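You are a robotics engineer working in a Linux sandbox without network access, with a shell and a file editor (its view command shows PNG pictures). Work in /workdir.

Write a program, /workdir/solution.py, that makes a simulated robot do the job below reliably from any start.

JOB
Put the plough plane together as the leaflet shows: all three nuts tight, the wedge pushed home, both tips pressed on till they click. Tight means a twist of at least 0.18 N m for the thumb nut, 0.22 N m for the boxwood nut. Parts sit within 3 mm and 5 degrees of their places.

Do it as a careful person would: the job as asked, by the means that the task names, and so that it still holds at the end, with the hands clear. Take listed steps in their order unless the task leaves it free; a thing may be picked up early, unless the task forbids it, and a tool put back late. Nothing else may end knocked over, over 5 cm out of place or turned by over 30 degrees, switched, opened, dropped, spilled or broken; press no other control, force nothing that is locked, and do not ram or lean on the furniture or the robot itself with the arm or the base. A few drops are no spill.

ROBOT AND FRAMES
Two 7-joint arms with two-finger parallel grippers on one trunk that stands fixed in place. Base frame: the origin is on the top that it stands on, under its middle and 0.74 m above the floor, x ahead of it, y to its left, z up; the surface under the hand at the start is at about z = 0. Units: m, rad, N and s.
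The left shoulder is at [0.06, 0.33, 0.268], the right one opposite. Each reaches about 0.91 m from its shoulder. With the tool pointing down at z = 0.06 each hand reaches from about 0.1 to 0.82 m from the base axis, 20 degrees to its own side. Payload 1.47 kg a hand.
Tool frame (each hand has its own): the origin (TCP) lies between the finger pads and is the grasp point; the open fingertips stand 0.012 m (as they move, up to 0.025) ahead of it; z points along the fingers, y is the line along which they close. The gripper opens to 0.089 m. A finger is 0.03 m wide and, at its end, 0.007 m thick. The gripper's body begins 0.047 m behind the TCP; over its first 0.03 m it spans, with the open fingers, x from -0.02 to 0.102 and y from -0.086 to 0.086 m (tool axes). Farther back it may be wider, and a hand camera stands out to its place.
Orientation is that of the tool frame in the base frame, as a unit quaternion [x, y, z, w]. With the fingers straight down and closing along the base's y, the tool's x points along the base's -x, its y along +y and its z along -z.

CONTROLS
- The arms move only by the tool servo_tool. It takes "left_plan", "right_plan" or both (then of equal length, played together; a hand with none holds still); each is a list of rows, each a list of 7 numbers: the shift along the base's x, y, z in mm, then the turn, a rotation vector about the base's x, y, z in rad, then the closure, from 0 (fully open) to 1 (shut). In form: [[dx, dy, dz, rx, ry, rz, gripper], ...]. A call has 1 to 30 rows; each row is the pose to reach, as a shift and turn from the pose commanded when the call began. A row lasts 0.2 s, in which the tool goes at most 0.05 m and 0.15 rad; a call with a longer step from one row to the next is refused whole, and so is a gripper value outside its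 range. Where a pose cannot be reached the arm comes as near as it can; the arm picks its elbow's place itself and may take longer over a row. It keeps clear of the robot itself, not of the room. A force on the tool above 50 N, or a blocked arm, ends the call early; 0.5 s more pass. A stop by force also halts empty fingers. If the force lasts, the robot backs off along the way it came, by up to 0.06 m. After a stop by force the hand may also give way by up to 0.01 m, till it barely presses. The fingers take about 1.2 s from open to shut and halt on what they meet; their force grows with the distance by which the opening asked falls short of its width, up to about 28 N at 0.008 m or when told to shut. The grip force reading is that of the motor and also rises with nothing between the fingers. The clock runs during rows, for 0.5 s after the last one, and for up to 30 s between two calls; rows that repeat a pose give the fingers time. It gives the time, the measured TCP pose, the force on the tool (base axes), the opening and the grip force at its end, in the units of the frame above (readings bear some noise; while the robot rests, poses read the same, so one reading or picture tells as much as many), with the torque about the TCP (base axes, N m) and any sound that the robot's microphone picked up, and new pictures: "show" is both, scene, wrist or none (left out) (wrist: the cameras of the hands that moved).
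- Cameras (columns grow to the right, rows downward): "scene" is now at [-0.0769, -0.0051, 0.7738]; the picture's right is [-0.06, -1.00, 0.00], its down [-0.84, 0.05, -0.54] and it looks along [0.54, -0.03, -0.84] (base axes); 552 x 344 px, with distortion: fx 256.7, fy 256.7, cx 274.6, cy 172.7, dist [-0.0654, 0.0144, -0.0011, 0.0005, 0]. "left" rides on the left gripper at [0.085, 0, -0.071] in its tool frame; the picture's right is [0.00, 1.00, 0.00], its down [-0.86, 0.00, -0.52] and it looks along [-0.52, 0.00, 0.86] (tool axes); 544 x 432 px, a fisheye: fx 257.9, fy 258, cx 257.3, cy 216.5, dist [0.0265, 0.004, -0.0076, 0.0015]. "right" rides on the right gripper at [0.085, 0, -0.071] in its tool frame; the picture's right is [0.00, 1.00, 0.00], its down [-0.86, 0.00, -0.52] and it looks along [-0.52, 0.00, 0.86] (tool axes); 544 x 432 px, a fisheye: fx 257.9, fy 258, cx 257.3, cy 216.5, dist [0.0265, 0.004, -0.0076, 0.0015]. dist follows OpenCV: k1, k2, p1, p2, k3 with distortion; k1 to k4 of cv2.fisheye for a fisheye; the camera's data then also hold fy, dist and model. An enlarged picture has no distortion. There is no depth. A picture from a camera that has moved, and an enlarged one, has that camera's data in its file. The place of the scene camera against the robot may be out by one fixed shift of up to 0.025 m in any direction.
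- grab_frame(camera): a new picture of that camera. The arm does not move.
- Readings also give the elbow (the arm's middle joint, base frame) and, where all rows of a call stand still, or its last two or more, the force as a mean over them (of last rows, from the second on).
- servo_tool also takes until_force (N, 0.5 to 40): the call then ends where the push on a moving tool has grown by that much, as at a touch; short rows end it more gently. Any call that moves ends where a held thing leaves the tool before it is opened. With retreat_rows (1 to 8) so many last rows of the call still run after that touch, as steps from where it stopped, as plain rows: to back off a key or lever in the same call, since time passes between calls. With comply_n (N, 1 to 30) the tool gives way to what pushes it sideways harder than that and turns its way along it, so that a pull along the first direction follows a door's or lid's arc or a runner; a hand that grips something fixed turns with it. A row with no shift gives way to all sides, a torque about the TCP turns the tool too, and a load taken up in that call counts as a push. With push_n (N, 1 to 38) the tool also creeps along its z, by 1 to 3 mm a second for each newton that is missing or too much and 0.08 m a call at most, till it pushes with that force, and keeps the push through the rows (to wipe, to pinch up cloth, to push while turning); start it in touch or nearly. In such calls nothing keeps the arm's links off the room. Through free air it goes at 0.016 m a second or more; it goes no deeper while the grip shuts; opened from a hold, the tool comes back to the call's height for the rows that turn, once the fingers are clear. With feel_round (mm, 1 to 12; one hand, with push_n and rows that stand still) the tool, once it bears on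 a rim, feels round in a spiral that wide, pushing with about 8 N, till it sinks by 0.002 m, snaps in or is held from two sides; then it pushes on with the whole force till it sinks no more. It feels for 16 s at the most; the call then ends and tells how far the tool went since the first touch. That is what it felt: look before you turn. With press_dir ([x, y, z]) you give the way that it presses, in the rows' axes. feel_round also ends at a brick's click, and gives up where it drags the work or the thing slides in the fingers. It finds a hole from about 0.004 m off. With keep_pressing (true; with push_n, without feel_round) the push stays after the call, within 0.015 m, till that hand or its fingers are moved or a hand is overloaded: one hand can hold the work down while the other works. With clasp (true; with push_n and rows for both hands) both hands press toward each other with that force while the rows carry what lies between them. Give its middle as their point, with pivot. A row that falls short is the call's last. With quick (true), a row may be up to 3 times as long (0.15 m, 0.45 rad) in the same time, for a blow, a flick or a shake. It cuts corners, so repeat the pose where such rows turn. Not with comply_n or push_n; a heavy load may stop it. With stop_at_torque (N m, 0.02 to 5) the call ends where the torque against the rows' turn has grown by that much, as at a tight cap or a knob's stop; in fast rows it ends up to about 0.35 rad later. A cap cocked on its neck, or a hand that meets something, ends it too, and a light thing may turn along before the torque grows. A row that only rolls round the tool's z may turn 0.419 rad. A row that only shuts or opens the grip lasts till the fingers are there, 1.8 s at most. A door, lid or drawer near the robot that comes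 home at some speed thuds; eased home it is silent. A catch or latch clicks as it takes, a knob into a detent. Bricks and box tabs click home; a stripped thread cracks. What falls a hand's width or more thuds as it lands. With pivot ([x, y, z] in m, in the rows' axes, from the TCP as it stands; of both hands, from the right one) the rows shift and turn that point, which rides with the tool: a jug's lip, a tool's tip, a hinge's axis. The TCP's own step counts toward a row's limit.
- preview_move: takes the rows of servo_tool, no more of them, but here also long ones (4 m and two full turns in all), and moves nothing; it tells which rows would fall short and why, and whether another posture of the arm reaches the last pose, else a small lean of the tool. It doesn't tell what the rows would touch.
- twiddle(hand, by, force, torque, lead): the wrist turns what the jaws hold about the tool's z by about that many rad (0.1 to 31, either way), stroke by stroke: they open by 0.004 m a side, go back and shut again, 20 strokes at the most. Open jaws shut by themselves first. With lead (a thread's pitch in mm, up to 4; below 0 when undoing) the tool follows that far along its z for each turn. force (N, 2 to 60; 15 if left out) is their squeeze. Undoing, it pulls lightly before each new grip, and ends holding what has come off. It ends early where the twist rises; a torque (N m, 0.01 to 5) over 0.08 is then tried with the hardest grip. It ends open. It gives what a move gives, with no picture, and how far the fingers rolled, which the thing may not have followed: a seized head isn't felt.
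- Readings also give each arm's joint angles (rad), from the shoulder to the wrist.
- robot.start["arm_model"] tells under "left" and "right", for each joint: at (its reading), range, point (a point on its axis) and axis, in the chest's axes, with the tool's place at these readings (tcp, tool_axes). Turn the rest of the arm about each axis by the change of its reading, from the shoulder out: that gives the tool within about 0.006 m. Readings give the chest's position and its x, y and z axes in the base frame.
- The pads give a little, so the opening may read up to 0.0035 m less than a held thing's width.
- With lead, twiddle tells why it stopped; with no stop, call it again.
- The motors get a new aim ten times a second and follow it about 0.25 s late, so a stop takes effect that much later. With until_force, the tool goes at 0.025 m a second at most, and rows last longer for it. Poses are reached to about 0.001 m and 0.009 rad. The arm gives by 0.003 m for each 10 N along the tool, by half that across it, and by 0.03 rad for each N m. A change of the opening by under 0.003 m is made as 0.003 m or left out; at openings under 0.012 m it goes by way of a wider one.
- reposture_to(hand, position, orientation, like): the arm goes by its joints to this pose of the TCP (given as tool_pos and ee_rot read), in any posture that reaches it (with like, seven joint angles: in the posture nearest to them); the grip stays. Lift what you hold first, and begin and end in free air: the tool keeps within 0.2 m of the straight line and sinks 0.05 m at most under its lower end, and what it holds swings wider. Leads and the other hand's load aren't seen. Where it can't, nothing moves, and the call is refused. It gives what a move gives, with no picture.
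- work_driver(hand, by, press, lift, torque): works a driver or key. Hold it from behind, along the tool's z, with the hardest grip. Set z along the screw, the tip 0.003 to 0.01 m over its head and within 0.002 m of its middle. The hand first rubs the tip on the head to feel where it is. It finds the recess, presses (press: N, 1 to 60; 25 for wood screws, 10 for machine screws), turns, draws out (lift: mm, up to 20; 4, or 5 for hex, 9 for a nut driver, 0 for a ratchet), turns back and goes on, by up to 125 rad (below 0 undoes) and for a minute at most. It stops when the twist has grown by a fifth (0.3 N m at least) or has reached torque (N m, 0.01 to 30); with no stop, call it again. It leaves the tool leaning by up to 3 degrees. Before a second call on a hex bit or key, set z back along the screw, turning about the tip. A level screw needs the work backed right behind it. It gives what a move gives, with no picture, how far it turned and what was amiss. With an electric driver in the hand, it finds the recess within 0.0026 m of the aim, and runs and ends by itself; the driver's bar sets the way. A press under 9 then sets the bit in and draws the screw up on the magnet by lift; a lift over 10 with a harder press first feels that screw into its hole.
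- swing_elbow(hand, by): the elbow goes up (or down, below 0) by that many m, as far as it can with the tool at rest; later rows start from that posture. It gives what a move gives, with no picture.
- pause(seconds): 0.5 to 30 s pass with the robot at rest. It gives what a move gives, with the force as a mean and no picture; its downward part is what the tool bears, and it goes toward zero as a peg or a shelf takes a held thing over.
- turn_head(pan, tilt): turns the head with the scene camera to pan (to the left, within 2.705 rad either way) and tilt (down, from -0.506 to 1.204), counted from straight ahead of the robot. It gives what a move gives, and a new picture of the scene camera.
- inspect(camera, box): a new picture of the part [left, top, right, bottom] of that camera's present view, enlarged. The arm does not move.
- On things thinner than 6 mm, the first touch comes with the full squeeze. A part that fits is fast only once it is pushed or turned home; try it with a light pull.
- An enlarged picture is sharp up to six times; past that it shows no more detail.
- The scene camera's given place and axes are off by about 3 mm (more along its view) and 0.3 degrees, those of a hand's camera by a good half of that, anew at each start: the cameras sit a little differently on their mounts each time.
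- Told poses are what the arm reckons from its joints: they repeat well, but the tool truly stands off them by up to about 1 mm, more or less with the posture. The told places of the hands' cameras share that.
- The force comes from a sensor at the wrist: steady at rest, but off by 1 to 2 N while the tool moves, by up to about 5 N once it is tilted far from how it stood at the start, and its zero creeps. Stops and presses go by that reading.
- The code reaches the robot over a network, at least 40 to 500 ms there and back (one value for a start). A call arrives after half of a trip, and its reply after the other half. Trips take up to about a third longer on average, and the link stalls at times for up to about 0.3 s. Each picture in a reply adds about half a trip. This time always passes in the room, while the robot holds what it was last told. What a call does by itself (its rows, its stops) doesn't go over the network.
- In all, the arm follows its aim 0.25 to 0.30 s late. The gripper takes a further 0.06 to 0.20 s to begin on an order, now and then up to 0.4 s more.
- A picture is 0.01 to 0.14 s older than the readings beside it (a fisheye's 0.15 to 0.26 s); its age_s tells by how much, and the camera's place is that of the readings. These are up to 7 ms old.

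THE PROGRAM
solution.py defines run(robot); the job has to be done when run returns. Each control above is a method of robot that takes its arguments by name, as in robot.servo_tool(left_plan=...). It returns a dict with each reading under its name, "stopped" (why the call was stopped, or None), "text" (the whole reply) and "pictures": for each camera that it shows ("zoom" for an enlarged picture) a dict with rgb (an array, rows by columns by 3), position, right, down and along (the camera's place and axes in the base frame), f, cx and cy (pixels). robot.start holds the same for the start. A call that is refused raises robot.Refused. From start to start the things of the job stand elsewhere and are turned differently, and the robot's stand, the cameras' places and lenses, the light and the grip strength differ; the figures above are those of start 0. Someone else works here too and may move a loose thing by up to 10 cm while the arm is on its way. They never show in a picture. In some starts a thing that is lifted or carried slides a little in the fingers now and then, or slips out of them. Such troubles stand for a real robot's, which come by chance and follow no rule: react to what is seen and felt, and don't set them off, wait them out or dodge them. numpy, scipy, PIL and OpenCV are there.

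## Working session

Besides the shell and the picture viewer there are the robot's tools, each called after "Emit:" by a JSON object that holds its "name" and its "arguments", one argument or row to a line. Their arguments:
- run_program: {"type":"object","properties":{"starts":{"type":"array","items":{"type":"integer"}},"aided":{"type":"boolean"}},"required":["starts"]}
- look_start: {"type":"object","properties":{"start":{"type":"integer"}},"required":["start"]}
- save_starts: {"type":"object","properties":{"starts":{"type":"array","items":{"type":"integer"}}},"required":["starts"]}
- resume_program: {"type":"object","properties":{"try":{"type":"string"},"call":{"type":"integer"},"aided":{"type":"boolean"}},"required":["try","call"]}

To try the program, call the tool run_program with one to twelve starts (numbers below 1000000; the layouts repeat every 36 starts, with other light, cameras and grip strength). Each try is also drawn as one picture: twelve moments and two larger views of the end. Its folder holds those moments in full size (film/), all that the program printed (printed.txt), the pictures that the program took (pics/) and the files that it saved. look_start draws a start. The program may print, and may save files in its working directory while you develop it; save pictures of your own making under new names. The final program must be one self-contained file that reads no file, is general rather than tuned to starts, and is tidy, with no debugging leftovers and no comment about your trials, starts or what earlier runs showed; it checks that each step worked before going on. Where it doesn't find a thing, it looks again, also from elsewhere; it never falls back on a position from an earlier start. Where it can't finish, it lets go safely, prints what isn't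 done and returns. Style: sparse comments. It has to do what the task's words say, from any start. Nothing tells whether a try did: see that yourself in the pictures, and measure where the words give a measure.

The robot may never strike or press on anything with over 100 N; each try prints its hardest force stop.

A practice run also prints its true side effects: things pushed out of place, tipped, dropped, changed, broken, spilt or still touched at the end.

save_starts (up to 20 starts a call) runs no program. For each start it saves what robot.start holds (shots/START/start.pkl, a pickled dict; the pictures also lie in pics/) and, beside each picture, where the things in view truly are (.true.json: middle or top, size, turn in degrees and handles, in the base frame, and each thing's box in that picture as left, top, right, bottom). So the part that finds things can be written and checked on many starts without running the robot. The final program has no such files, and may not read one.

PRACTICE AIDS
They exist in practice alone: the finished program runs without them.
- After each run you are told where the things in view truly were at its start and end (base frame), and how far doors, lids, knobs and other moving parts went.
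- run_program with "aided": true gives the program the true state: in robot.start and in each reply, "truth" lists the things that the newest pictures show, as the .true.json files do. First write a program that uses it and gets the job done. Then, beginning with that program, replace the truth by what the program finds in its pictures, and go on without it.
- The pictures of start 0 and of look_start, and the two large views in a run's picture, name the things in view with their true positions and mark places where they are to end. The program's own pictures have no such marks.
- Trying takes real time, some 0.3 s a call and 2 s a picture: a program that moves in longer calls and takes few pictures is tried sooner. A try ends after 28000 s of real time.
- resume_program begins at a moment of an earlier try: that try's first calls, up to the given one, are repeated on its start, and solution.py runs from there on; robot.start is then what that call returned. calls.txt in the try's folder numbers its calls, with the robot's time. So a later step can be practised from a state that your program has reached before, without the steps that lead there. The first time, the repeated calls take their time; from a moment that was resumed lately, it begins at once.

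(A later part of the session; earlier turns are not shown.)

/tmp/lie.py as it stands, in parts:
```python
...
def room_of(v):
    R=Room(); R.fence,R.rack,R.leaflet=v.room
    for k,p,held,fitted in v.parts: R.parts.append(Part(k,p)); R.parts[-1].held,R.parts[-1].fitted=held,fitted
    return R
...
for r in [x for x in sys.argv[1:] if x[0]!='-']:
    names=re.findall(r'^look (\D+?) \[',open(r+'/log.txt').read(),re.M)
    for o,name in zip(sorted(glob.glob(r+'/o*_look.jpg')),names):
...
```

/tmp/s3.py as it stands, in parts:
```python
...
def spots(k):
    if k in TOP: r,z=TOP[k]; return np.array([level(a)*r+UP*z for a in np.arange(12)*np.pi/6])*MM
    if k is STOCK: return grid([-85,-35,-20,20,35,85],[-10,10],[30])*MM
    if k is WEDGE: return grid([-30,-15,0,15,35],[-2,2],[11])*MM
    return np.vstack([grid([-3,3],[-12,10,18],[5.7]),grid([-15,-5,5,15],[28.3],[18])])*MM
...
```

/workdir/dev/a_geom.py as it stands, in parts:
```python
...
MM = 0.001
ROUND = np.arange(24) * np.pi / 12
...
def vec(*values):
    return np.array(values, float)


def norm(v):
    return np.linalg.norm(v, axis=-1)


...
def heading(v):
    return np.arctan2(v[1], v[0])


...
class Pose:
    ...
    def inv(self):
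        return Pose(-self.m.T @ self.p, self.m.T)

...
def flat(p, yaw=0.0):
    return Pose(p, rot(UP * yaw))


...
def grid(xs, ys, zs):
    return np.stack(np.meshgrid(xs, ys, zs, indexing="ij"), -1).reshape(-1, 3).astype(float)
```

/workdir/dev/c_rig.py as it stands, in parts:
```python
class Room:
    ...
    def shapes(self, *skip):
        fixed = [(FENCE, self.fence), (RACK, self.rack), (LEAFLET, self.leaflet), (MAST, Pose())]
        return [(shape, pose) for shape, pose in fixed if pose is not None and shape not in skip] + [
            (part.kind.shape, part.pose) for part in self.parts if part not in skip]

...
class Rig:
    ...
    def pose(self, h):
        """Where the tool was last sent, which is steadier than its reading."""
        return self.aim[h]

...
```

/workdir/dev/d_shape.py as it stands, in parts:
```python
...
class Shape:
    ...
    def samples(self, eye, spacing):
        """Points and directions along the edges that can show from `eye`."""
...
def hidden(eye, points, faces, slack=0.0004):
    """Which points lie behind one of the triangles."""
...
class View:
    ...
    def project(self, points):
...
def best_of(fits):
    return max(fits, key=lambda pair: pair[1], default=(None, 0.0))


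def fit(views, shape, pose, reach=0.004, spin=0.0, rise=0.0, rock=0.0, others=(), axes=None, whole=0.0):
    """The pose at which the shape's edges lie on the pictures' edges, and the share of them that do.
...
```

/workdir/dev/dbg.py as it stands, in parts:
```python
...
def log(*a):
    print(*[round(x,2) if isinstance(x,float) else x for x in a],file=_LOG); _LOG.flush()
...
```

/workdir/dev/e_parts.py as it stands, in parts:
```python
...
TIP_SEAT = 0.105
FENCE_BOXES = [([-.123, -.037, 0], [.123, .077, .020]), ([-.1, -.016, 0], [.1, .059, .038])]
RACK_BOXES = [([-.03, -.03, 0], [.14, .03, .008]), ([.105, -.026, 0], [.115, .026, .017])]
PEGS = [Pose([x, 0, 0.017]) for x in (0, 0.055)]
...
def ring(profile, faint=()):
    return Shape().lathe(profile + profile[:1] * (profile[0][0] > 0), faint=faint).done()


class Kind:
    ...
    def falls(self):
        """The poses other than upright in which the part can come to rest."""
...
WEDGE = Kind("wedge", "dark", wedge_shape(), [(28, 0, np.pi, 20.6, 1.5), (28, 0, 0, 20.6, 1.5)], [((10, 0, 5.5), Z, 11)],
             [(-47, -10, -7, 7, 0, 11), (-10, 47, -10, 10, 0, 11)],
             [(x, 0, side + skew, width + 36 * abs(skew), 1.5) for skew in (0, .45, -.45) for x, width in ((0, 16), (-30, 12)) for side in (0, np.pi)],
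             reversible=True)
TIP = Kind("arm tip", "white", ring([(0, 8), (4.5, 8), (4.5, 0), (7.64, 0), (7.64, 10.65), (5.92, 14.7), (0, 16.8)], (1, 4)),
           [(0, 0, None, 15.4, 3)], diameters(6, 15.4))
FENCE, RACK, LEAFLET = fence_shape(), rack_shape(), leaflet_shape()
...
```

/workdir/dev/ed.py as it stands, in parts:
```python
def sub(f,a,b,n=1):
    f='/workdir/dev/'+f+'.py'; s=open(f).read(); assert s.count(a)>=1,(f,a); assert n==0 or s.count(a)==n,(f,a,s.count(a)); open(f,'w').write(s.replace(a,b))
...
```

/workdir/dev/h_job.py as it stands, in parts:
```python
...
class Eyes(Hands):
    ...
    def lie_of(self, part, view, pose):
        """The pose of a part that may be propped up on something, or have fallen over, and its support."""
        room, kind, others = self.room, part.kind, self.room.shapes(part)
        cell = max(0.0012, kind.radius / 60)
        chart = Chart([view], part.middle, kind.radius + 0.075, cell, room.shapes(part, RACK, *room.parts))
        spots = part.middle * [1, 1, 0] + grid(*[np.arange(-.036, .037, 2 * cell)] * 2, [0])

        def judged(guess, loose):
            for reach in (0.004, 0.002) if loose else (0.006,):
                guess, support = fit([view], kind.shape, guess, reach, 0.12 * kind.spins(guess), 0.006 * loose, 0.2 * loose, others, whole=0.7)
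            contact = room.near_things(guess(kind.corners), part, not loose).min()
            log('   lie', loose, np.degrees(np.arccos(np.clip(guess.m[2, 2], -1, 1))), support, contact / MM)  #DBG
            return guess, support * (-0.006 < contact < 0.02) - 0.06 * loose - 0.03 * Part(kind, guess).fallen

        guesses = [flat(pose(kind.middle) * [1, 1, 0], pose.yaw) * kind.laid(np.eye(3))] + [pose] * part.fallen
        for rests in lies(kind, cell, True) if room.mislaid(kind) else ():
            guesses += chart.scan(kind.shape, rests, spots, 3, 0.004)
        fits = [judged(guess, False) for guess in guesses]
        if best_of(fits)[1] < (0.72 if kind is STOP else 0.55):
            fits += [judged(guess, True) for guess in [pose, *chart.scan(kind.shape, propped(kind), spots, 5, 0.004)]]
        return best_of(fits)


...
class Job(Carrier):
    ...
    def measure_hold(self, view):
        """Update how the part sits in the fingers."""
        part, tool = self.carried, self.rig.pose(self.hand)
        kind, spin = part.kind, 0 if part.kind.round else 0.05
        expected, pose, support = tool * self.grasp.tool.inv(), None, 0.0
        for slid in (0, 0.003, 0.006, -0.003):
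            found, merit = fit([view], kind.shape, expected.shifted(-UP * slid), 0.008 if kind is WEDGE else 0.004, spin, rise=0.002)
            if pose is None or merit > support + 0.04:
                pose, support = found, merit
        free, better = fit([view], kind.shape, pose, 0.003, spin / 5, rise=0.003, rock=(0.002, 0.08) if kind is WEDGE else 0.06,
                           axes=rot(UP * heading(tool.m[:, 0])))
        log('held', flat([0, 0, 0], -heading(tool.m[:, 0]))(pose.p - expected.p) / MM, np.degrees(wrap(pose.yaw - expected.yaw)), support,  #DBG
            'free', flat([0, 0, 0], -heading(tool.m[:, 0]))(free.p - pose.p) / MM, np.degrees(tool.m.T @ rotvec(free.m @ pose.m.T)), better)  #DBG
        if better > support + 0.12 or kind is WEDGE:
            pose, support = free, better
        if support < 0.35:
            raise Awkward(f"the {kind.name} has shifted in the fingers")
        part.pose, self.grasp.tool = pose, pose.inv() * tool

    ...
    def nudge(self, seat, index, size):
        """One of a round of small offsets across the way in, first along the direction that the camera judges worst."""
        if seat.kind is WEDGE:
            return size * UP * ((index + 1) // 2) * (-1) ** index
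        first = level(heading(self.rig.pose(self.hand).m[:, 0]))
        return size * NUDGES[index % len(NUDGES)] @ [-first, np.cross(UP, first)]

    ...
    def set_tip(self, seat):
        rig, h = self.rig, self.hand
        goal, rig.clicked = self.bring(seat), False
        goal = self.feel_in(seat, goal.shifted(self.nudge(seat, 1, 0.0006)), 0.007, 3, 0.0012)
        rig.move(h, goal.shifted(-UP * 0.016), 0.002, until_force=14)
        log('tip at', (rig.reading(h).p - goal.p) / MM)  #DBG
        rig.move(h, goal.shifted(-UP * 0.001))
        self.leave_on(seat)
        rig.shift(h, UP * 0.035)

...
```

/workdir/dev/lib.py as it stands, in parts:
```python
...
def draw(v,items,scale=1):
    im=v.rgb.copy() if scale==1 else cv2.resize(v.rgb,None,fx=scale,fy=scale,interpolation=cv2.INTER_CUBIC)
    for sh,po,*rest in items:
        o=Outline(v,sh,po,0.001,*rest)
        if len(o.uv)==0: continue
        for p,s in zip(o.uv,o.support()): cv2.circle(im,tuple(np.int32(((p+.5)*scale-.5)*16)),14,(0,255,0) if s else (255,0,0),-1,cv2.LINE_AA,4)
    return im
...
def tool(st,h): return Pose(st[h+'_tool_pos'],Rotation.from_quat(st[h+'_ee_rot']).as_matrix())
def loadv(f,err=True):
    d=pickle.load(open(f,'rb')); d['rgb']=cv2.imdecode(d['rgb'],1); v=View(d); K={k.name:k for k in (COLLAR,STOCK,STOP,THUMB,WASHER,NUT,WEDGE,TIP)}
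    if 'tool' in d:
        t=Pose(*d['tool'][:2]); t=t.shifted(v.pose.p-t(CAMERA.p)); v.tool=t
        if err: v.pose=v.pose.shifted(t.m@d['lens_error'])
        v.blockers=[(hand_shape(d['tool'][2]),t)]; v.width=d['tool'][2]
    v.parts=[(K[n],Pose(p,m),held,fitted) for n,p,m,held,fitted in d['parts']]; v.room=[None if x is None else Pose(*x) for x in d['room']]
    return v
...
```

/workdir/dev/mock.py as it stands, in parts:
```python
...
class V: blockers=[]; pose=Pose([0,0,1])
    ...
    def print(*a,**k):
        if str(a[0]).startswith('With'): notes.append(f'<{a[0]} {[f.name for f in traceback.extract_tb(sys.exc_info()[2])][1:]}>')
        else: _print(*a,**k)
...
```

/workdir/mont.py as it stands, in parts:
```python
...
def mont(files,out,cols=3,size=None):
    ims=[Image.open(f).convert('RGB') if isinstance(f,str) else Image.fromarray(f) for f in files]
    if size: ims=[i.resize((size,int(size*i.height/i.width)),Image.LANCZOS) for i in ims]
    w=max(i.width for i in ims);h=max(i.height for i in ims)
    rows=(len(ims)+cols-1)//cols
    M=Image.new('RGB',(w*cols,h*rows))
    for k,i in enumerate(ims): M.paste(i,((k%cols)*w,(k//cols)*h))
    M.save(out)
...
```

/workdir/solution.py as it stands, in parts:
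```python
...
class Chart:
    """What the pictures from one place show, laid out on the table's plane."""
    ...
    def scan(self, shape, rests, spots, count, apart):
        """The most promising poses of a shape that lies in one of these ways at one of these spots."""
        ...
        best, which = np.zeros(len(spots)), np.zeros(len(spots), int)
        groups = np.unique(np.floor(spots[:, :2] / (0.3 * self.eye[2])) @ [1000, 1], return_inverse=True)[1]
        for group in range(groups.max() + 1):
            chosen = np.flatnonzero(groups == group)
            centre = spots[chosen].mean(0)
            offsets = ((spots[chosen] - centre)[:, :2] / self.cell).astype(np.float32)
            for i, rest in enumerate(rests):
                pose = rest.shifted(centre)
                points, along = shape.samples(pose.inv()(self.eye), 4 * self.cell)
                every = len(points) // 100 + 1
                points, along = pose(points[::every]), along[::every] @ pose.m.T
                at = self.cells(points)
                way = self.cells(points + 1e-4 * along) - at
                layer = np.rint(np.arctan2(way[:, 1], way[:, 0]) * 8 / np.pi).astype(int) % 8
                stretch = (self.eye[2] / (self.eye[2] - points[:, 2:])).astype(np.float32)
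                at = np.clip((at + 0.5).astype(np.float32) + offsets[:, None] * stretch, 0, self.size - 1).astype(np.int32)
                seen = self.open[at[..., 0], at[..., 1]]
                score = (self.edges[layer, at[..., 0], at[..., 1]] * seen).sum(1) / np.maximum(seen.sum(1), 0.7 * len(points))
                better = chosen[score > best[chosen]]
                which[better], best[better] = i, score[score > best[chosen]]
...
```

```bash
cd /workdir && cat > /tmp/t10.py <<'EOF'
import sys; sys.argv=['x']
exec(open('/tmp/lie.py').read().split("ALL=")[0])
OLD=ring([(0, 0), (7.64, 0), (7.64, 10.65), (5.92, 14.7), (0, 16.8)], (2,))
NEW=ring([(0,8),(4.75,8),(4.75,0),(7,0),(7.85,.85),(7.85,11.05),(6.1,15.15),(0,18)],(1,4,5))
rows=[]
for r in sorted(glob.glob('runs/031_start*')+glob.glob('runs/030_start*')+glob.glob('runs/029_start*')+glob.glob('runs/028_start*')):
    L=open(r+'/log.txt').read()
    feels=re.findall(r'((?:feel \d in by.*\n(?:  #.*\n)*)+)tip at (.*)',L)
    k=0
    for o in sorted(glob.glob(r+'/o*_bring.jpg')):
        f=re.sub(r'_\w+.jpg','.pkl',o.replace('/o','/v')); v=loadv(f)
        held=[p for k_,p,h,fi in v.parts if h and k_ is TIP]
        if not held: continue
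        F=flat([0,0,0],-heading(v.tool.m[:,0])); out=[]
        for sh,rise in ((OLD,.002),(NEW,.002),(NEW,.0001),(OLD,.0001)):
            po,s=fit([v],sh,held[0],.004,rise=rise); out+=[*F(po.p-held[0].p)/MM,s]
        out=np.array(out); rows.append(out)
        print(f[5:],out[:4],out[4:8],out[8:12],out[12:], re.findall(r'feel (\d) in by ([-\d.]+)',feels[k][0]) if k<len(feels) else '',feels[k][1] if k<len(feels) else ''); k+=1
x=np.array(rows); print(x.mean(0)); print(x.std(0))
EOF
python3 /tmp/t10.py
```

```text
028_start101/v140.pkl [-0.12  0.06  0.16  0.85] [-0.48  0.   -0.75  0.88] [ 0.13 -0.04 -0.1   0.87] [-0.24  0.06  0.03  0.85]  
028_start101/v178.pkl [-0.29 -0.3  -0.47  0.8 ] [-0.77 -0.37 -1.57  0.77] [ 0.47 -0.42 -0.11  0.72] [ 0.06 -0.32 -0.06  0.78]  
028_start101/v242.pkl [ 5.57 -0.19  4.99  0.52] [ 5.08 -0.3   3.63  0.49] [ 3.13 -0.1   0.03  0.51] [ 3.   -0.05  0.03  0.45]  
028_start107/v137.pkl [ 0.37 -0.3   1.3   0.87] [-0.41 -0.34 -0.36  0.87] [-0.2  -0.34 -0.07  0.87] [-0.41 -0.34  0.17  0.85]  
028_start108/v201.pkl [0.52 0.83 0.51 0.79] [-0.19  0.81 -0.81  0.84] [ 0.49  0.82 -0.13  0.81] [0.06 0.82 0.04 0.81]  
028_start108/v266.pkl [0.01 0.91 0.69 0.88] [-0.94  0.92 -1.67  0.85] [-0.17  0.89 -0.17  0.79] [-0.31  0.91  0.06  0.88]  
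028_start81/v137.pkl [0.44 0.01 0.36 0.88] [-0.2  -0.01 -0.88  0.9 ] [ 0.48 -0.03 -0.12  0.88] [0.16 0.01 0.05 0.88]  
028_start81/v170.pkl [10.52  0.32  4.69  0.25] [ 1.87 -0.22  1.72  0.39] [ 0.15 -0.21  0.1   0.33] [ 5.88 -0.22 -0.02  0.18]  
028_start81/v193.pkl [ 0.95 -0.36  0.87  0.87] [ 0.24 -0.38 -0.46  0.89] [ 0.57 -0.38 -0.08  0.89] [ 0.3  -0.35  0.11  0.81]  
028_start81/v230.pkl [ 0.98 -0.08  2.12  0.54] [ 1.02 -0.3   1.62  0.56] [-0.75 -0.16 -0.    0.53] [-1.23  0.06 -0.    0.52]  
028_start89/v169.pkl [-2.83  0.21 -3.23  0.86] [-3.61  0.23 -4.64  0.9 ] [ 0.34  0.69 -0.08  0.55] [ 0.62  0.2  -0.05  0.55]  
028_start89/v192.pkl [-1.85  0.4  -2.84  0.61] [-1.68  0.14 -3.24  0.6 ] [ 0.97  0.51 -0.02  0.51] [0.5  0.67 0.   0.53]  
028_start89/v260.pkl [-2.54 -0.01 -4.11  0.85] [-3.57  0.02 -6.12  0.85] [ 0.59  0.56 -0.03  0.47] [ 0.36  0.31 -0.04  0.46]  
029_start107/v028.pkl [-0.18  0.15  0.54  0.89] [-0.82  0.11 -0.71  0.87] [-0.3   0.15 -0.12  0.89] [-0.58  0.14  0.09  0.88]  
029_start107/v081.pkl [-0.98  0.11  0.39  0.86] [-1.64  0.12 -0.91  0.9 ] [-0.97  0.13 -0.15  0.92] [-1.28  0.11  0.05  0.86]  
029_start108/v024.pkl [ 0.8  -0.14  0.52  0.76] [ 0.15 -0.16 -0.73  0.85] [ 0.78 -0.14 -0.11  0.85] [ 0.33 -0.15  0.06  0.79]  
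029_start108/v076.pkl [ 0.28 -0.21  0.61  0.84] [-0.41 -0.22 -0.74  0.89] [ 0.14 -0.2  -0.12  0.92] [-0.19 -0.21  0.09  0.82]  
029_start81/v028.pkl [-0.81  0.86  0.44  0.9 ] [-1.51  0.86 -0.86  0.91] [-0.85  0.87 -0.13  0.86] [-1.18  0.85  0.04  0.89]  
029_start81/v081.pkl [ 0.18 -0.25  0.6   0.91] [-0.42 -0.29 -0.6   0.92] [ 0.01 -0.29 -0.12  0.89] [-0.26 -0.27  0.11  0.9 ]  
029_start89/v029.pkl [-0.31 -0.2   0.26  0.9 ] [-1.16 -0.16 -1.18  0.89] [-0.23 -0.14 -0.17  0.84] [-0.52 -0.2   0.04  0.89]  
029_start89/v082.pkl [-0.57  0.32  0.64  0.86] [-1.3   0.28 -0.95  0.89] [-0.71  0.27 -0.12  0.9 ] [-0.97  0.31  0.08  0.88]  
030_start107/v160.pkl [-0.49  0.35  0.61  0.85] [-1.29  0.3  -1.09  0.89] [-0.63  0.31 -0.13  0.85] [-0.86  0.34  0.08  0.85] [('0', '7.0')] [ 0.11 -1.43 -0.26]
030_start107/v173.pkl [-0.67 -0.51  0.21  0.86] [-1.25 -0.49 -1.01  0.84] [-0.51 -0.48 -0.17  0.85] [-0.83 -0.5   0.03  0.87] [('0', '0.91'), ('1', '7.0')] [ 0.52 -0.50 -0.54]
030_start108/v157.pkl [-0.23 -0.36  0.22  0.77] [-0.86 -0.36 -1.02  0.65] [ 0.08 -0.29 -0.1   0.63] [-0.42 -0.37  0.02  0.8 ] [('0', '7.0')] [-0.55  0.36 -0.38]
030_start108/v170.pkl [ 0.23 -0.18  0.63  0.84] [-0.43 -0.2  -0.69  0.9 ] [ 0.09 -0.19 -0.11  0.9 ] [-0.26 -0.2   0.09  0.82] [('0', '7.0')] [ 0.10  0.60 -0.61]
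030_start81/v222.pkl [-0.13  0.03  0.45  0.84] [-0.82  0.03 -0.85  0.84] [-0.15  0.02 -0.1   0.8 ] [-0.48  0.02  0.06  0.85] [('0', '7.0')] [-0.08 -0.22 -0.12]
030_start81/v235.pkl [0.17 0.13 0.29 0.91] [-0.33  0.06 -0.83  0.88] [ 0.27  0.06 -0.14  0.91] [-0.03  0.12  0.05  0.91] [('0', '7.0')] [ 0.33 -0.69 -0.44]
030_start89/v164.pkl [0.22 0.77 0.35 0.89] [-0.63  0.81 -1.11  0.89] [ 0.25  0.82 -0.15  0.83] [-0.07  0.76  0.04  0.87] [('0', '0.35'), ('1', '7.0')] [-0.13  1.97 -0.94]
030_start89/v180.pkl [ 0.35 -0.1   0.11  0.87] [-0.64 -0.08 -1.85  0.85] [ 0.49 -0.07 -0.23  0.8 ] [ 0.28 -0.11  0.01  0.87] [('0', '7.0')] [-0.10  1.50  0.40]
031_start116/v268.pkl [0.01 0.66 0.21 0.83] [-0.67  0.68 -1.09  0.82] [ 0.16  0.67 -0.17  0.85] [-0.16  0.67  0.02  0.82] [('0', '7.0')] [-1.31  0.45 -0.01]
031_start116/v281.pkl [0.21 0.59 0.77 0.86] [-0.59  0.66 -0.63  0.83] [-0.09  0.67 -0.09  0.84] [-0.4   0.57  0.12  0.85] [('0', '7.0')] [-1.35  0.89 -0.31]
031_start117/v264.pkl [ 0.14 -0.6   0.72  0.8 ] [-0.47 -0.56 -0.53  0.84] [-0.06 -0.58 -0.06  0.81] [-0.38 -0.54  0.08  0.8 ] [('0', '6.62')] [ 1.26 -0.31  0.23]
031_start117/v277.pkl [-0.06 -0.66 -0.01  0.84] [-0.92 -0.69 -1.53  0.85] [ 0.27 -0.67 -0.17  0.7 ] [-0.06 -0.66 -0.01  0.84] [('0', '7.0')] [ 0.34  0.25 -0.40]
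031_start118/v263.pkl [ 0.06 -0.03 -0.    0.82] [-0.3  -0.12 -0.95  0.82] [ 0.41 -0.13 -0.16  0.85] [ 0.06 -0.03 -0.    0.82] [('0', '1.67'), ('1', '7.0')] [ 0.31  0.69 -0.51]
031_start118/v279.pkl [ 0.15 -0.21  1.24  0.91] [-0.75 -0.2  -1.04  0.89] [-0.28 -0.2  -0.12  0.89] [-0.43 -0.21  0.12  0.87] [('0', '7.0')] [-0.15  0.19  1.14]
031_start125/v278.pkl [-0.29  1.23  0.76  0.86] [-0.9   1.2  -0.48  0.85] [-0.54  1.2  -0.09  0.86] [-0.9   1.21  0.08  0.89] [('0', '7.0')] [-0.98  0.34 -0.24]
031_start125/v291.pkl [0.52 0.24 1.5  0.88] [-0.45  0.27 -0.48  0.85] [-0.15  0.27 -0.04  0.81] [-0.39  0.21  0.17  0.81] [('0', '7.0')] [-0.71  0.58  0.44]
031_start137/v274.pkl [0.62 0.98 0.79 0.74] [ 0.05  0.95 -0.38  0.79] [ 0.36  0.94 -0.06  0.79] [-0.04  1.03  0.07  0.76] [('0', '6.62')] [-0.69  0.62  0.25]
031_start137/v287.pkl [ 0.13 -0.29  0.6   0.86] [-0.45 -0.28 -0.57  0.86] [-0.01 -0.29 -0.09  0.86] [-0.35 -0.28  0.07  0.84] [('0', '7.0')] [-0.35  0.52 -0.06]
031_start143/v269.pkl [ 0.26 -0.1   0.54  0.86] [-0.28 -0.12 -0.6   0.89] [ 0.18 -0.11 -0.11  0.9 ] [-0.16 -0.13  0.08  0.85] [('0', '7.0')] [ 0.84 -0.95  0.75]
031_start143/v282.pkl [ 1.   -0.45  1.8   0.87] [ 0.23 -0.42  0.41  0.88] [-0.09 -0.43  0.07  0.89] [-0.48 -0.6   0.19  0.74] [('0', '7.0')] [ 0.55 -1.13  1.03]
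[ 0.3   0.09  0.51  0.82 -0.55  0.05 -0.89  0.82  0.1   0.1  -0.1   0.79 -0.05  0.09  0.05  0.78]
[2.   0.46 1.51 0.13 1.28 0.46 1.45 0.12 0.65 0.47 0.07 0.14 1.16 0.47 0.05 0.15]
```

```bash
cd /workdir && cat dev/ed.py && cat > /tmp/e5.py <<'EOF'
exec(open('/workdir/dev/ed.py').read())
sub('e_parts','ring([(0, 8), (4.5, 8), (4.5, 0), (7.64, 0), (7.64, 10.65), (5.92, 14.7), (0, 16.8)], (1, 4))','ring([(0, 8), (4.75, 8), (4.75, 0), (7, 0), (7.85, .85), (7.85, 11.05), (6.1, 15.15), (0, 18)], (1, 4, 5))')
sub('h_job','0.008 if kind is WEDGE else 0.004, spin, rise=0.002)','0.008 if kind is WEDGE else 0.004, spin,\n                               rise=0.002 * (kind is not TIP))')
sub('h_job','self.nudge(seat, 1, 0.0006)','self.nudge(seat, 1, 0.0009)')
sub('e_parts','FENCE_BOXES = [([-.123, -.037, 0], [.123, .077, .020]), ([-.1, -.016, 0], [.1, .059, .038])]','FENCE_BOXES = [([-.123, -.037, -.02], [.123, .077, .020]), ([-.1, -.016, -.02], [.1, .059, .038])]')
sub('e_parts','RACK_BOXES = [([-.03, -.03, 0], [.14, .03, .008]), ([.105, -.026, 0], [.115, .026, .017])]','RACK_BOXES = [([-.03, -.03, -.02], [.14, .03, .008]), ([.105, -.026, -.02], [.115, .026, .017])]')
sub('h_job','''            guesses += chart.scan(kind.shape, rests, spots, 3, 0.004)
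''','''            guesses += chart.scan(kind.shape, rests, spots[norm((spots - part.middle)[:, :2]) < 0.02], 3, 0.004)
''')
EOF
python3 /tmp/e5.py && grep -n "^TIP =" -A1 dev/e_parts.py && (time python3 /tmp/lie.py runs/031_start116 runs/031_start117 runs/039_start19 > /tmp/a.txt & python3 /tmp/lie.py runs/031_start118 runs/031_start137 runs/039_start30 > /tmp/b.txt; wait; cat /tmp/a.txt /tmp/b.txt)
```

```text
def sub(f,a,b,n=1):
    f='/workdir/dev/'+f+'.py'; s=open(f).read(); assert s.count(a)>=1,(f,a); assert n==0 or s.count(a)==n,(f,a,s.count(a)); open(f,'w').write(s.replace(a,b))
def func(f,name,new):
    """replace a def (method or function) by name"""
    import re
    f='/workdir/dev/'+f+'.py'; s=open(f).read()
    m=list(re.finditer(r'^( *)def '+name+r'\(',s,re.M)); assert len(m)==1,(name,len(m)); m=m[0]; ind=len(m.group(1))
    rest=s[m.end():]; e=re.search(r'\n+(?= {0,%d}[^ \n])'%ind,rest); end=m.end()+(e.start() if e else len(rest.rstrip('\n')))
    open(f,'w').write(s[:m.start()]+new.strip('\n')+s[end:])
184:TIP = Kind("arm tip", "white", ring([(0, 8), (4.75, 8), (4.75, 0), (7, 0), (7.85, .85), (7.85, 11.05), (6.1, 15.15), (0, 18)], (1, 4, 5)),
185-           [(0, 0, None, 15.4, 3)], diameters(6, 15.4))
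039_start19/v028.pkl boxwood nut fit 0.31 lie 0.48 tilt 0 true 0 err 1.8 cpu 8.7 
039_start19/v081.pkl arm tip fit 0.00 lie 0.08 tilt 90 true 90 err 17.9 cpu 1.8 
039_start19/v098.pkl arm tip fit 0.44 lie 0.44 tilt 0 true 89 err 3.5 cpu 2.8 
039_start19/v104.pkl arm tip fit 0.36 lie 0.43 tilt 0 true 89 err 3.7 cpu 2.0 
039_start19/v108.pkl arm tip fit 0.32 lie 0.40 tilt 0 true 89 err 1.1 cpu 2.4 
039_start19/v110.pkl arm tip fit 0.24 lie 0.46 tilt 90 true 89 err 2.5 cpu 2.5 
039_start19/v118.pkl arm tip fit 0.36 lie 0.37 tilt 90 true 90 err 3.5 cpu 2.1 
039_start19/v126.pkl arm tip fit 0.04 lie 0.03 tilt 0 true 90 err 32.2 cpu 2.5 
039_start19/v133.pkl arm tip fit 0.74 lie 0.70 tilt 88 true 90 err 5.2 cpu 1.3 BAD
031_start118/v039.pkl depth stop fit 0.64 lie 0.78 tilt 25 true 19 err 7.4 cpu 11.1 BAD
031_start137/v020.pkl depth stop fit 0.23 lie 0.47 tilt 27 true 0 err 3.7 cpu 12.5 BAD
031_start137/v081.pkl depth stop fit 0.00 lie 0.04 tilt 90 true 0 err 114.8 cpu 8.2 
031_start137/v247.pkl wedge fit 0.04 lie 0.08 tilt 0 true 0 err 69.3 cpu 6.7 
039_start30/v093.pkl thumb nut fit 0.04 lie 0.05 tilt 90 true 180 err 70.3 cpu 1.6 
039_start30/v095.pkl thumb nut fit 0.06 lie 0.19 tilt 90 true 180 err 31.6 cpu 1.9 
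039_start30/v167.pkl depth stop fit 0.48 lie 0.49 tilt 30 true 90 err 113.5 cpu 5.3 BAD
039_start30/v178.pkl depth stop fit 0.61 lie 0.49 tilt 63 true 90 err 213.4 cpu 5.5 BAD
039_start30/v181.pkl depth stop fit 0.48 lie 0.39 tilt 8 true 90 err 195.4 cpu 5.5 
039_start30/v183.pkl depth stop fit 0.16 lie 0.22 tilt 5 true 90 err 201.6 cpu 4.8 
039_start30/v186.pkl depth stop fit 0.44 lie 0.56 tilt 47 true 90 err 220.9 cpu 4.3 BAD
real	3m48.557s
user	3m43.359s
sys	0m1.093s
```

```bash
cd /workdir && cat > /tmp/t11.py <<'EOF'
import sys; sys.argv=['x']
exec(open('/tmp/lie.py').read().split("ALL=")[0])
IM=[]
for n in (81,98,104,108,110,118,126,133):
    f=f'runs/039_start19/v{n:03d}.pkl'; v=loadv(f); T=[t for t in pickle.load(open(f,'rb'))['truth'] if 'tip' in t['name']]
    t=max(T,key=lambda t:t['tilt']); c=vec(*t['centre']); print(n,t)
    best=best_of(fit([v],TIP.shape,(flat(c*[1,1,0],a)*TIP.falls[0]),.004,.2) for a in ROUND)
    print(best[1],best[0](TIP.middle)-c,np.degrees(heading(best[0].m[:,2])))
    u=np.clip(np.int32(v.project(c)*2),150,None); IM.append(draw(v,[(TIP.shape,best[0])],2)[u[1]-150:u[1]+150,u[0]-150:u[0]+150])
mont(IM,'/tmp/m.jpg',4,300)
EOF
python3 /tmp/t11.py
```

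```text
81 {'name': 'arm tip', 'centre': [0.212, -0.126, 0.008], 'size': [0.015, 0.015, 0.017], 'yaw': -29.0, 'tilt': 90, 'foot_top_z': [0.0, 0.015]}
0.9411764705882353 [-0.  0. -0.] -118.51197221018899
98 {'name': 'arm tip', 'centre': [0.198, -0.126, 0.008], 'size': [0.015, 0.015, 0.017], 'yaw': 140.0, 'tilt': 89, 'foot_top_z': [0.0, 0.016]}
0.8133333333333334 [-0.  0. -0.] 51.24893107327004
104 {'name': 'arm tip', 'centre': [0.198, -0.126, 0.008], 'size': [0.015, 0.015, 0.017], 'yaw': 140.0, 'tilt': 89, 'foot_top_z': [0.0, 0.016]}
0.7857142857142857 [-0.  0. -0.] 51.037588174553555
108 {'name': 'arm tip', 'centre': [0.198, -0.126, 0.008], 'size': [0.015, 0.015, 0.017], 'yaw': 140.0, 'tilt': 89, 'foot_top_z': [0.0, 0.016]}
0.8846153846153846 [-0.  0. -0.] 50.453118641184766
110 {'name': 'arm tip', 'centre': [0.198, -0.126, 0.008], 'size': [0.015, 0.015, 0.017], 'yaw': 140.0, 'tilt': 89, 'foot_top_z': [0.0, 0.016]}
0.7398373983739838 [-0.  0. -0.] 48.65576647523743
118 {'name': 'arm tip', 'centre': [0.199, -0.126, 0.008], 'size': [0.015, 0.015, 0.017], 'yaw': 140.0, 'tilt': 90, 'foot_top_z': [0.0, 0.015]}
0.8846153846153846 [-0.  0. -0.] 49.83199662306129
126 {'name': 'arm tip', 'centre': [0.199, -0.126, 0.008], 'size': [0.015, 0.015, 0.017], 'yaw': 140.0, 'tilt': 90, 'foot_top_z': [0.0, 0.015]}
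0.9222222222222223 [ 0.  0. -0.] 49.78994109789158
133 {'name': 'arm tip', 'centre': [0.199, -0.126, 0.008], 'size': [0.015, 0.015, 0.017], 'yaw': 140.0, 'tilt': 90, 'foot_top_z': [0.0, 0.015]}
0.9 [-0. -0. -0.] 49.641008648937934
```

```bash
cd /workdir && cat > /tmp/t12.py <<'EOF'
import sys; sys.argv=['x']
exec(open('/tmp/lie.py').read().split("ALL=")[0])
IM=[]
for n in (98,104,108,110,118,133):
    f=f'runs/039_start19/v{n:03d}.pkl'; v=loadv(f); T=[t for t in pickle.load(open(f,'rb'))['truth'] if 'tip' in t['name']]
    t=max(T,key=lambda t:t['tilt']); c=vec(*t['centre']); R=room_of(v); part=min((p for p in R.parts if p.kind is TIP),key=lambda p:norm(p.middle-c))
    print(n,'part',(part.middle-c)/MM,part.fallen,np.degrees(heading(part.pose.m[:,2])))
    for cell in (.0012,.0007):
        chart=Chart([v],part.middle,TIP.radius+.075,cell,R.shapes(part,RACK,*R.parts))
        spots=part.middle*[1,1,0]+grid(*[np.arange(-.02,.021,2*cell)]*2,[0])
        t0=time.time(); G=chart.scan(TIP.shape,lies(TIP,cell,True)[1],spots,4,.003)
        out=[]
        for g,sc in zip(G,chart.scores):
            po,s=fit([v],TIP.shape,g,.006,.12,others=R.shapes(part),whole=.7); po2,s2=fit([v],TIP.shape,g,.003,.3,others=R.shapes(part),whole=.7)
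            out.append(f'{(g(TIP.middle)-c)[:2]/MM} {np.degrees(heading(g.m[:,2])):.0f} sc{sc:.2f} s{s:.2f} {s2:.2f};')
        print('  ',cell,*out)
    u=np.clip(np.int32(v.project(c)),100,None); IM.append(v.rgb[u[1]-100:u[1]+100,u[0]-100:u[0]+100])
mont(IM,'/tmp/m.jpg',3,400)
EOF
python3 /tmp/t12.py
```

```text
98 part [ 1.72 -3.65 -0.34] True -23.794908458086127
   0.0012 [-1.48 -2.05] 150 sc0.50 s0.35 0.34; [ 0.92 -4.45] -30 sc0.45 s0.41 0.46; [ 3.32 -2.05] -45 sc0.41 s0.46 0.46; [0.92 0.35] 135 sc0.38 s0.32 0.34;
   0.0007 [-1.48 -2.65] 141 sc0.38 s0.32 0.32; [ 1.32 -4.05] -39 sc0.35 s0.46 0.44; [-0.08  0.15] 141 sc0.32 s0.34 0.36; [ 4.12 -2.65] -51 sc0.31 s0.45 0.46;
104 part [-0.56  0.79  2.31] False -6.751263568661195
   0.0012 [-1.36 -2.41] 165 sc0.37 s0.16 0.22; [ 3.44 -2.41] -30 sc0.34 s0.32 0.35; [ 1.04 -0.01] 165 sc0.34 s0.33 0.34; [ 1.04 -4.81] -30 sc0.33 s0.33 0.33;
   0.0007 [-2.36 -3.81] 167 sc0.31 s0.28 0.31; [ 3.24 -2.41] -26 sc0.30 s0.39 0.40; [0.44 0.39] 154 sc0.29 s0.36 0.36; [ 6.04 -1.01] -13 sc0.26 s0.38 0.38;
108 part [-1.83 -0.32 -0.64] True 164.2071095173285
   0.0012 [-0.23 -3.52] -30 sc0.45 s0.44 0.41; [-2.63 -1.12] 150 sc0.42 s0.37 0.31; [ 2.17 -1.12] -30 sc0.42 s0.35 0.31; [-5.03  1.28] 75 sc0.38 s0.36 0.88;
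   0.0007 [-0.83 -3.52] -39 sc0.35 s0.39 0.40; [-2.23 -0.72] 77 sc0.35 s0.32 0.31; [ 1.97 -2.12] -39 sc0.34 s0.38 0.35; [-5.03  0.68] 77 sc0.30 s0.88 0.16;
110 part [0.46 0.12 2.78] True 116.93208006663419
   0.0012 [-0.34 -0.68] 135 sc0.45 s0.30 0.41; [ 2.06 -3.08] -45 sc0.45 s0.49 0.49; [-2.74 -3.08] 135 sc0.44 s0.40 0.39; [-0.34 -5.48] -45 sc0.40 s0.49 0.47;
   0.0007 [-1.34  2.52] 51 sc0.43 s0.68 0.69; [-2.74 -3.08] 141 sc0.39 s0.30 0.32; [ 1.46 -3.08] -51 sc0.38 s0.49 0.49; [ 0.06 -0.28] 129 sc0.36 s0.40 0.41;
118 part [-2.72 -0.48 -0.64] True 165.6583669710748
   0.0012 [-1.12 -1.28] 150 sc0.46 s0.41 0.39; [ 1.28 -3.68] -30 sc0.44 s0.43 0.41; [-3.52 -3.68] 150 sc0.43 s0.37 0.37; [-3.52  1.12] 90 sc0.37 s0.34 0.34;
   0.0007 [-4.52 -0.88] -129 sc0.38 s0.47 0.48; [-0.32 -3.68] -39 sc0.37 s0.46 0.46; [-1.72  0.52] 51 sc0.36 s0.88 0.88; [ 2.48 -2.28] -39 sc0.32 s0.39 0.38;
133 part [-0.32  2.89  3.02] True 51.379589121082944
   0.0012 [-3.52 -5.11] -45 sc0.42 s0.42 0.42; [-1.12 -2.71] -45 sc0.40 s0.39 0.39; [-5.92 -7.51] -45 sc0.39 s0.42 0.43; [ 1.28 -0.31] -45 sc0.38 s0.42 0.42;
   0.0007 [-0.72 -1.71] -51 sc0.37 s0.36 0.42; [3.48 2.49] -51 sc0.36 s0.38 0.38; [-3.52 -4.51] -51 sc0.36 s0.42 0.43; [ 2.08 -0.31] -51 sc0.33 s0.53 0.47;
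```

```bash
cd /workdir && cat > /tmp/e6.py <<'EOF'
exec(open('/workdir/dev/ed.py').read())
sub('f_find','''                points, along = shape.samples(pose.inv()(self.eye), 4 * self.cell)
                every = len(points) // 100 + 1
                points, along = pose(points[::every]), along[::every] @ pose.m.T
''','''                eye = pose.inv()(self.eye)
                points, along = shape.samples(eye, 4 * self.cell)
                shown = np.arange(0, len(points), len(points) // 120 + 1)
                shown = shown[~hidden(eye, points[shown], shape.faces)]
                points, along = pose(points[shown]), along[shown] @ pose.m.T
''')
EOF
python3 /tmp/e6.py; python3 /tmp/t12.py; ls /tmp/*.py | tr '\n' ' '; ls dev
```

```text
98 part [ 1.72 -3.65 -0.34] True -23.794908458086127
   0.0012 [-1.48 -2.05] 150 sc0.55 s0.35 0.34; [ 0.92 -4.45] -30 sc0.51 s0.41 0.46; [ 3.32 -2.05] -45 sc0.45 s0.46 0.46; [0.92 0.35] 135 sc0.43 s0.32 0.34;
   0.0007 [-1.48  0.15] 51 sc0.46 s0.80 0.80; [ 1.32 -4.05] -39 sc0.44 s0.46 0.44; [-2.88 -2.65] 154 sc0.39 s0.33 0.38; [-12.68 -15.25] -116 sc0.36 s0.28 0.27;
104 part [-0.56  0.79  2.31] False -6.751263568661195
   0.0012 [-1.36 -2.41] 165 sc0.42 s0.16 0.22; [ 1.04 -0.01] 165 sc0.38 s0.33 0.34; [ 3.44 -2.41] -15 sc0.37 s0.35 0.38; [ 1.04 -4.81] -30 sc0.37 s0.33 0.33;
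   0.0007 [-0.96  0.39] 51 sc0.39 s0.79 0.79; [-2.36 -3.81] 167 sc0.34 s0.28 0.31; [ 1.84 -3.81] -13 sc0.33 s0.34 0.34; [ 3.24 -1.01] -26 sc0.31 s0.32 0.37;
108 part [-1.83 -0.32 -0.64] True 164.2071095173285
   0.0012 [-0.23 -3.52] -30 sc0.50 s0.44 0.41; [-2.63 -1.12] 150 sc0.48 s0.37 0.31; [-5.03  1.28] 75 sc0.46 s0.36 0.88; [ 2.17 -1.12] -30 sc0.45 s0.35 0.31;
   0.0007 [-2.23  0.68] 51 sc0.52 s0.88 0.88; [-0.83 -3.52] -39 sc0.44 s0.39 0.40; [-3.63 -2.12] 154 sc0.40 s0.36 0.32; [ 1.97 -2.12] -39 sc0.38 s0.38 0.35;
110 part [0.46 0.12 2.78] True 116.93208006663419
   0.0012 [ 2.06 -3.08] -45 sc0.51 s0.49 0.49; [-0.34 -0.68] 135 sc0.50 s0.30 0.41; [-2.74 -3.08] 135 sc0.47 s0.40 0.39; [-0.34 -5.48] -45 sc0.43 s0.49 0.47;
   0.0007 [-1.34  1.12] 51 sc0.48 s0.72 0.70; [ 1.46 -3.08] -51 sc0.46 s0.49 0.49; [-2.74 -1.68] -129 sc0.44 s0.47 0.45; [ 4.26 -4.48] 39 sc0.39 s0.69 0.45;
118 part [-2.72 -0.48 -0.64] True 165.6583669710748
   0.0012 [-1.12 -1.28] 150 sc0.51 s0.41 0.39; [ 1.28 -3.68] -30 sc0.50 s0.43 0.41; [-3.52 -3.68] 150 sc0.45 s0.37 0.37; [-3.52  1.12] 45 sc0.45 s0.88 0.88;
   0.0007 [-1.72  0.52] 51 sc0.55 s0.88 0.88; [-0.32 -3.68] -39 sc0.46 s0.46 0.46; [-4.52 -0.88] -129 sc0.42 s0.47 0.48; [ 2.48 -2.28] -39 sc0.35 s0.39 0.38;
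133 part [-0.32  2.89  3.02] True 51.379589121082944
   0.0012 [-3.52 -5.11] -45 sc0.50 s0.42 0.42; [3.68 2.09] -45 sc0.46 s0.38 0.38; [-1.12 -2.71] -45 sc0.46 s0.39 0.39; [ 1.28 -0.31] -45 sc0.46 s0.42 0.42;
   0.0007 [-0.72 -0.31] 51 sc0.46 s0.90 0.90; [-3.52 -1.71] 141 sc0.41 s0.38 0.38; [-2.12 -4.51] -51 sc0.39 s0.42 0.43; [2.08 1.09] -51 sc0.38 s0.52 0.41;
/tmp/a1.py /tmp/a2.py /tmp/a3.py /tmp/a4.py /tmp/cal.py /tmp/cal2.py /tmp/consts.py /tmp/d1.py /tmp/d2.py /tmp/d3.py /tmp/e.py /tmp/e1.py /tmp/e2.py /tmp/e3.py /tmp/e4.py /tmp/e5.py /tmp/e6.py /tmp/flip.py /tmp/g.py /tmp/h1.py /tmp/h2.py /tmp/h3.py /tmp/k1.py /tmp/l.py /tmp/l2.py /tmp/l3.py /tmp/l4.py /tmp/lie.py /tmp/mp.py /tmp/nw.py /tmp/p.py /tmp/photo.py /tmp/s1.py /tmp/s2.py /tmp/s3.py /tmp/s4.py /tmp/scan.py /tmp/t.py /tmp/t1.py /tmp/t10.py /tmp/t11.py /tmp/t12.py /tmp/t2.py /tmp/t3.py /tmp/t4.py /tmp/t5.py /tmp/t6.py /tmp/t7.py /tmp/t8.py /tmp/t9.py /tmp/tipscan.py /tmp/w1.py /tmp/w2.py /tmp/why.py /tmp/x.py /tmp/x1.py /tmp/x2.py /tmp/x3.py a_geom.py
b_arm.py
base0.py
c_rig.py
d_shape.py
data.py
dbg.py
e_parts.py
ed.py
f_find.py
g_plan.py
geo_fit.py
geo_fit3.py
geo_lib.py
h_job.py
kin0.py
lib.py
mock.py
mock_patch.py
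mock_patch_clean.py
old_consts.py
old_photo_run.py
truth.py
```

```bash
cd /workdir && for f in t6 t7 t5 d1 d2 s4; do echo "#### $f"; cat /tmp/$f.py | head -40; done; ls runs/026_start36 2>/dev/null; ls -d runs/026* | wc -l
```

```text
#### t6
import sys; sys.argv=['x']
exec(open('/tmp/lie.py').read().split("ALL=")[0])
for f in ('186','178','167'):
    v=loadv(f'runs/039_start30/v{f}.pkl'); R=room_of(v); part=[p for p in R.parts if p.kind is STOP][0]; R.lost=[part]
    job=Eyes.__new__(Eyes); job.room=R
    po,s=job.lie_of(part,v,part.pose); o=Outline(v,STOP.shape,po,.001,R.shapes(part))
    print(s,o.whole,len(o.uv),o.support().sum(),R.rack.inv()(po(STOP.middle))/MM,po.m[2], R.near_things(po(STOP.corners),part,False).min())
#### t7
import sys; sys.argv=['x']
exec(open('/tmp/lie.py').read().split("ALL=")[0])
IM=[]
for f in ('061','063','077','079','083','098','104','110','118','120','130','133'):
    f=f'runs/039_start19/v{f}.pkl'; v=loadv(f); T=pickle.load(open(f,'rb'))['truth']
    c=vec(*v.rgb.shape[1::-1])/2
    t=min((t for t in T if t['name']=='arm tip'),key=lambda t:norm(v.project(vec(*t['centre']))-c)); p=vec(*t['centre'])*[1,1,0]
    rest=TIP.falls[t['tilt']>120]
    po,s=best_of(fit([v],TIP.shape,flat(p,a)*rest,.004,.12*TIP.spins(rest)) for a in ROUND)
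    po2,s2=fit([v],TIP.shape,po,.002,.05*TIP.spins(rest),.002)
    print(f,t['tilt'],round(s,2),round(s2,2),(po2.p-po.p)/MM)
    u=np.int32(v.project(po(TIP.middle))*3); IM+=[draw(v,it,3)[u[1]-150:u[1]+150,u[0]-150:u[0]+150] for it in([],[(TIP.shape,po)])]
mont(IM,'/tmp/m.jpg',6)
#### t5
PIECES=('a_geom','b_arm','d_shape','e_parts','c_rig','f_find','g_plan','h_job')
exec(open('/workdir/dev/lib.py').read())
import os
from tab import things
for r in sorted(glob.glob('runs/02[7-9]_start*')+glob.glob('runs/03[019]_start*')):
    if not os.path.exists(r+'/v011.pkl'): continue
    n=int(r.split('start')[1])%36
    V=[v for v in (loadv(g) for g in sorted(glob.glob(r+'/v0[01]*.pkl'))[3:12]) if not hasattr(v,'tool')][:8]
    R=Room(); R.fence=V[-1].room[0]
    # lens error from the fence in the tiles
    f,s=fit(V,FENCE,R.fence,.03,.01,rise=.015)
    for v in V: v.pose=v.pose.shifted(R.fence.p-f.p)
    chart=Chart(V,R.fence([0,.25,0]),.75,.004,R.shapes())
    rests=[flat([0,0,0],R.fence.yaw+a) for a in np.arange(-.3,.31,.02)]
    pose,support=fixture(chart,LEAFLET,rests,R.fence(grid(np.arange(-.3,.3,.008),np.arange(.12,.32,.008),[0])))
    t=[t for t in things(n) if t['name']=='leaflet'][0]; T=flat(vec(*t['centre'])*[1,1,0],np.radians(t['yaw']))*Pose([0,-.0965,0])
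    print(r,len(V),round(support,2),T.inv()(pose.p)/MM,round(np.degrees(wrap(pose.yaw-T.yaw)),1),'rel',R.fence.inv()(T.p),round(np.degrees(wrap(T.yaw-R.fence.yaw))))
#### d1
PIECES=('a_geom','b_arm','d_shape','e_parts','c_rig','f_find')
exec(open('/workdir/dev/lib.py').read()); exec(open('/workdir/dev/data.py').read())
from tab import things
for s in [int(x) for x in sys.argv[1:]]:
    st=start(s); r=truth_room(things(s)); t=time.time(); row=[]
    for cam in ('scene','left','right'):
        v=View(st['pictures'][cam]); mid=vec(.45,0,0)
        if cam in HANDS: v.blockers=[(hand_shape(OPEN),tool(st,cam))]
        ch=Chart([v],mid,0.55,0.004)
        po,sup=fixture(ch,FENCE,turns(80),ch.spots(ch.tint['red'],0.012))
        row.append(f"{cam} {sup:.2f} sc{ch.scores[0]:.2f} e{norm(po.p-r.fence.p)/MM:.0f} a{np.degrees(wrap(po.yaw-r.fence.yaw)):.0f}" if po else 'none')
    print(s,row,round(time.time()-t,1),flush=True)
#### d2
PIECES=('a_geom','b_arm','d_shape','e_parts','c_rig','f_find')
exec(open('/workdir/dev/lib.py').read()); exec(open('/workdir/dev/data.py').read())
class Rb: pass
only=[int(x) for x in sys.argv[1:] if x[0]!='-']
if '-v' in sys.argv: note=print
for d in surveys():
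    if only and d['n'] not in only: continue
    r=d['room']; tag,cam,st,pics=d['sets'][-1]; rb=Rb(); rb.start={**d['start'],**st}; rig=Rig(rb); t=time.time()
    V=[View(dec(p)) for p in pics]
    po,s=fit(V,FENCE,r.fence,0.03,0.02,rise=0.01)
    for v in V: v.pose=v.pose.shifted(r.fence.p-po.p)
    balls=rig.balls(); F=r.fence
    things=[(FENCE,F),(MAST,Pose())]
    ch=Chart(V,F([0,.25,0]),0.75,0.004,things,balls)
    L,sl=fixture(ch,LEAFLET,[F*flat(-F.inv().m@F.p*0,a) for a in ()] or [flat([0,0,0],F.yaw+a) for a in np.arange(-.2,.21,.02)],F(grid(np.arange(-.16,.16,.008),np.arange(.18,.3,.008),[0])))
    things.append((LEAFLET,L))
    ch=Chart(V,F.p,0.45,0.0025,things,balls)
    K,sk=fixture(ch,RACK,turns(80,[.055,0,0]),ch.spots(ch.tint['red']|ch.tint['yellow'],0.008))
    t1=time.time()-t
    print(d['n'],'leaf',(L.p-r.leaflet.p)/MM,round(np.degrees(wrap(L.yaw-r.leaflet.yaw)),1),round(sl,2),'rack',(K.p-r.rack.p)/MM,round(np.degrees(wrap(K.yaw-r.rack.yaw)),1),round(sk,2))
    R=Room(); R.fence,R.rack,R.leaflet=F,K,L; R.parts=[Part(WASHER,K*p) for p in PEGS]
    P=detect(V,F.p,0.55,{STOCK:1,COLLAR:2,NUT:2,THUMB:1,WEDGE:1,TIP:2,STOP:1},R,balls)
    row=[]
    for p in P:
        q=min((q for q in r.parts if q.kind is p.kind),key=lambda q:norm(q.middle-p.middle)); e=norm(q.middle-p.middle)/MM; a=0 if p.kind.round else np.degrees(wrap(p.pose.yaw-q.pose.yaw))
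        row.append(f"{p.kind.name.split()[-1]} {p.support:.2f} e{e:.0f}"+(f" a{a:.0f}" if abs(a)>2 else '')+(f" t{np.degrees(p.pose.tilt):.0f}" if p.pose.tilt>.02 else '')+(' !!!' if e>8 or abs(a)>10 else ''))
    print('   ',len(P),'; '.join(row),f'{t1:.0f}s {time.time()-t:.0f}s',flush=True)
    for p in P:
        q=min((q for q in r.parts if q.kind is p.kind),key=lambda q:norm(q.middle-p.middle))
        if norm(q.middle-p.middle)>.008:
            v=ch.facing(p.middle,0.02)[0]; im=draw(v,[(p.kind.shape,p.pose,things)],3); u=np.int32(v.project(p.middle)*3)
            im=cv2.copyMakeBorder(im,120,120,120,120,0)[u[1]:u[1]+240,u[0]:u[0]+240].copy(); cv2.putText(im,f"{d['n']} {p.kind.name}",(3,14),0,.5,(255,255,255)); IM=globals().setdefault('IM',[]); IM.append(im)
if 'IM' in globals(): mont(IM[:28],'/tmp/m.png',7)
#### s4
exec(open('/workdir/dev/lib.py').read())
A,B=[View(pickle.load(open(f'/workdir/runs/009_start33/{n}.pkl','rb'))) for n in('m_a','m_b')]
def on_y0(v,uv):
    d=v.pose.m@np.r_[(np.array(uv)/1.5-v.centre)/v.f,1]; return v.pose.p-d*v.pose.p[1]/d[1]
for uv in((410,420),(455,620),(498,815),(375,420),(445,420),(452,815),(545,815),(255,350),(612,465),(541,495)): print(uv,on_y0(A,uv)*1000)
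for s in (0,13,24): 
    p=start(s)['pictures']['scene']; print(p['position'],start(s)['head pan, tilt'])
12
```

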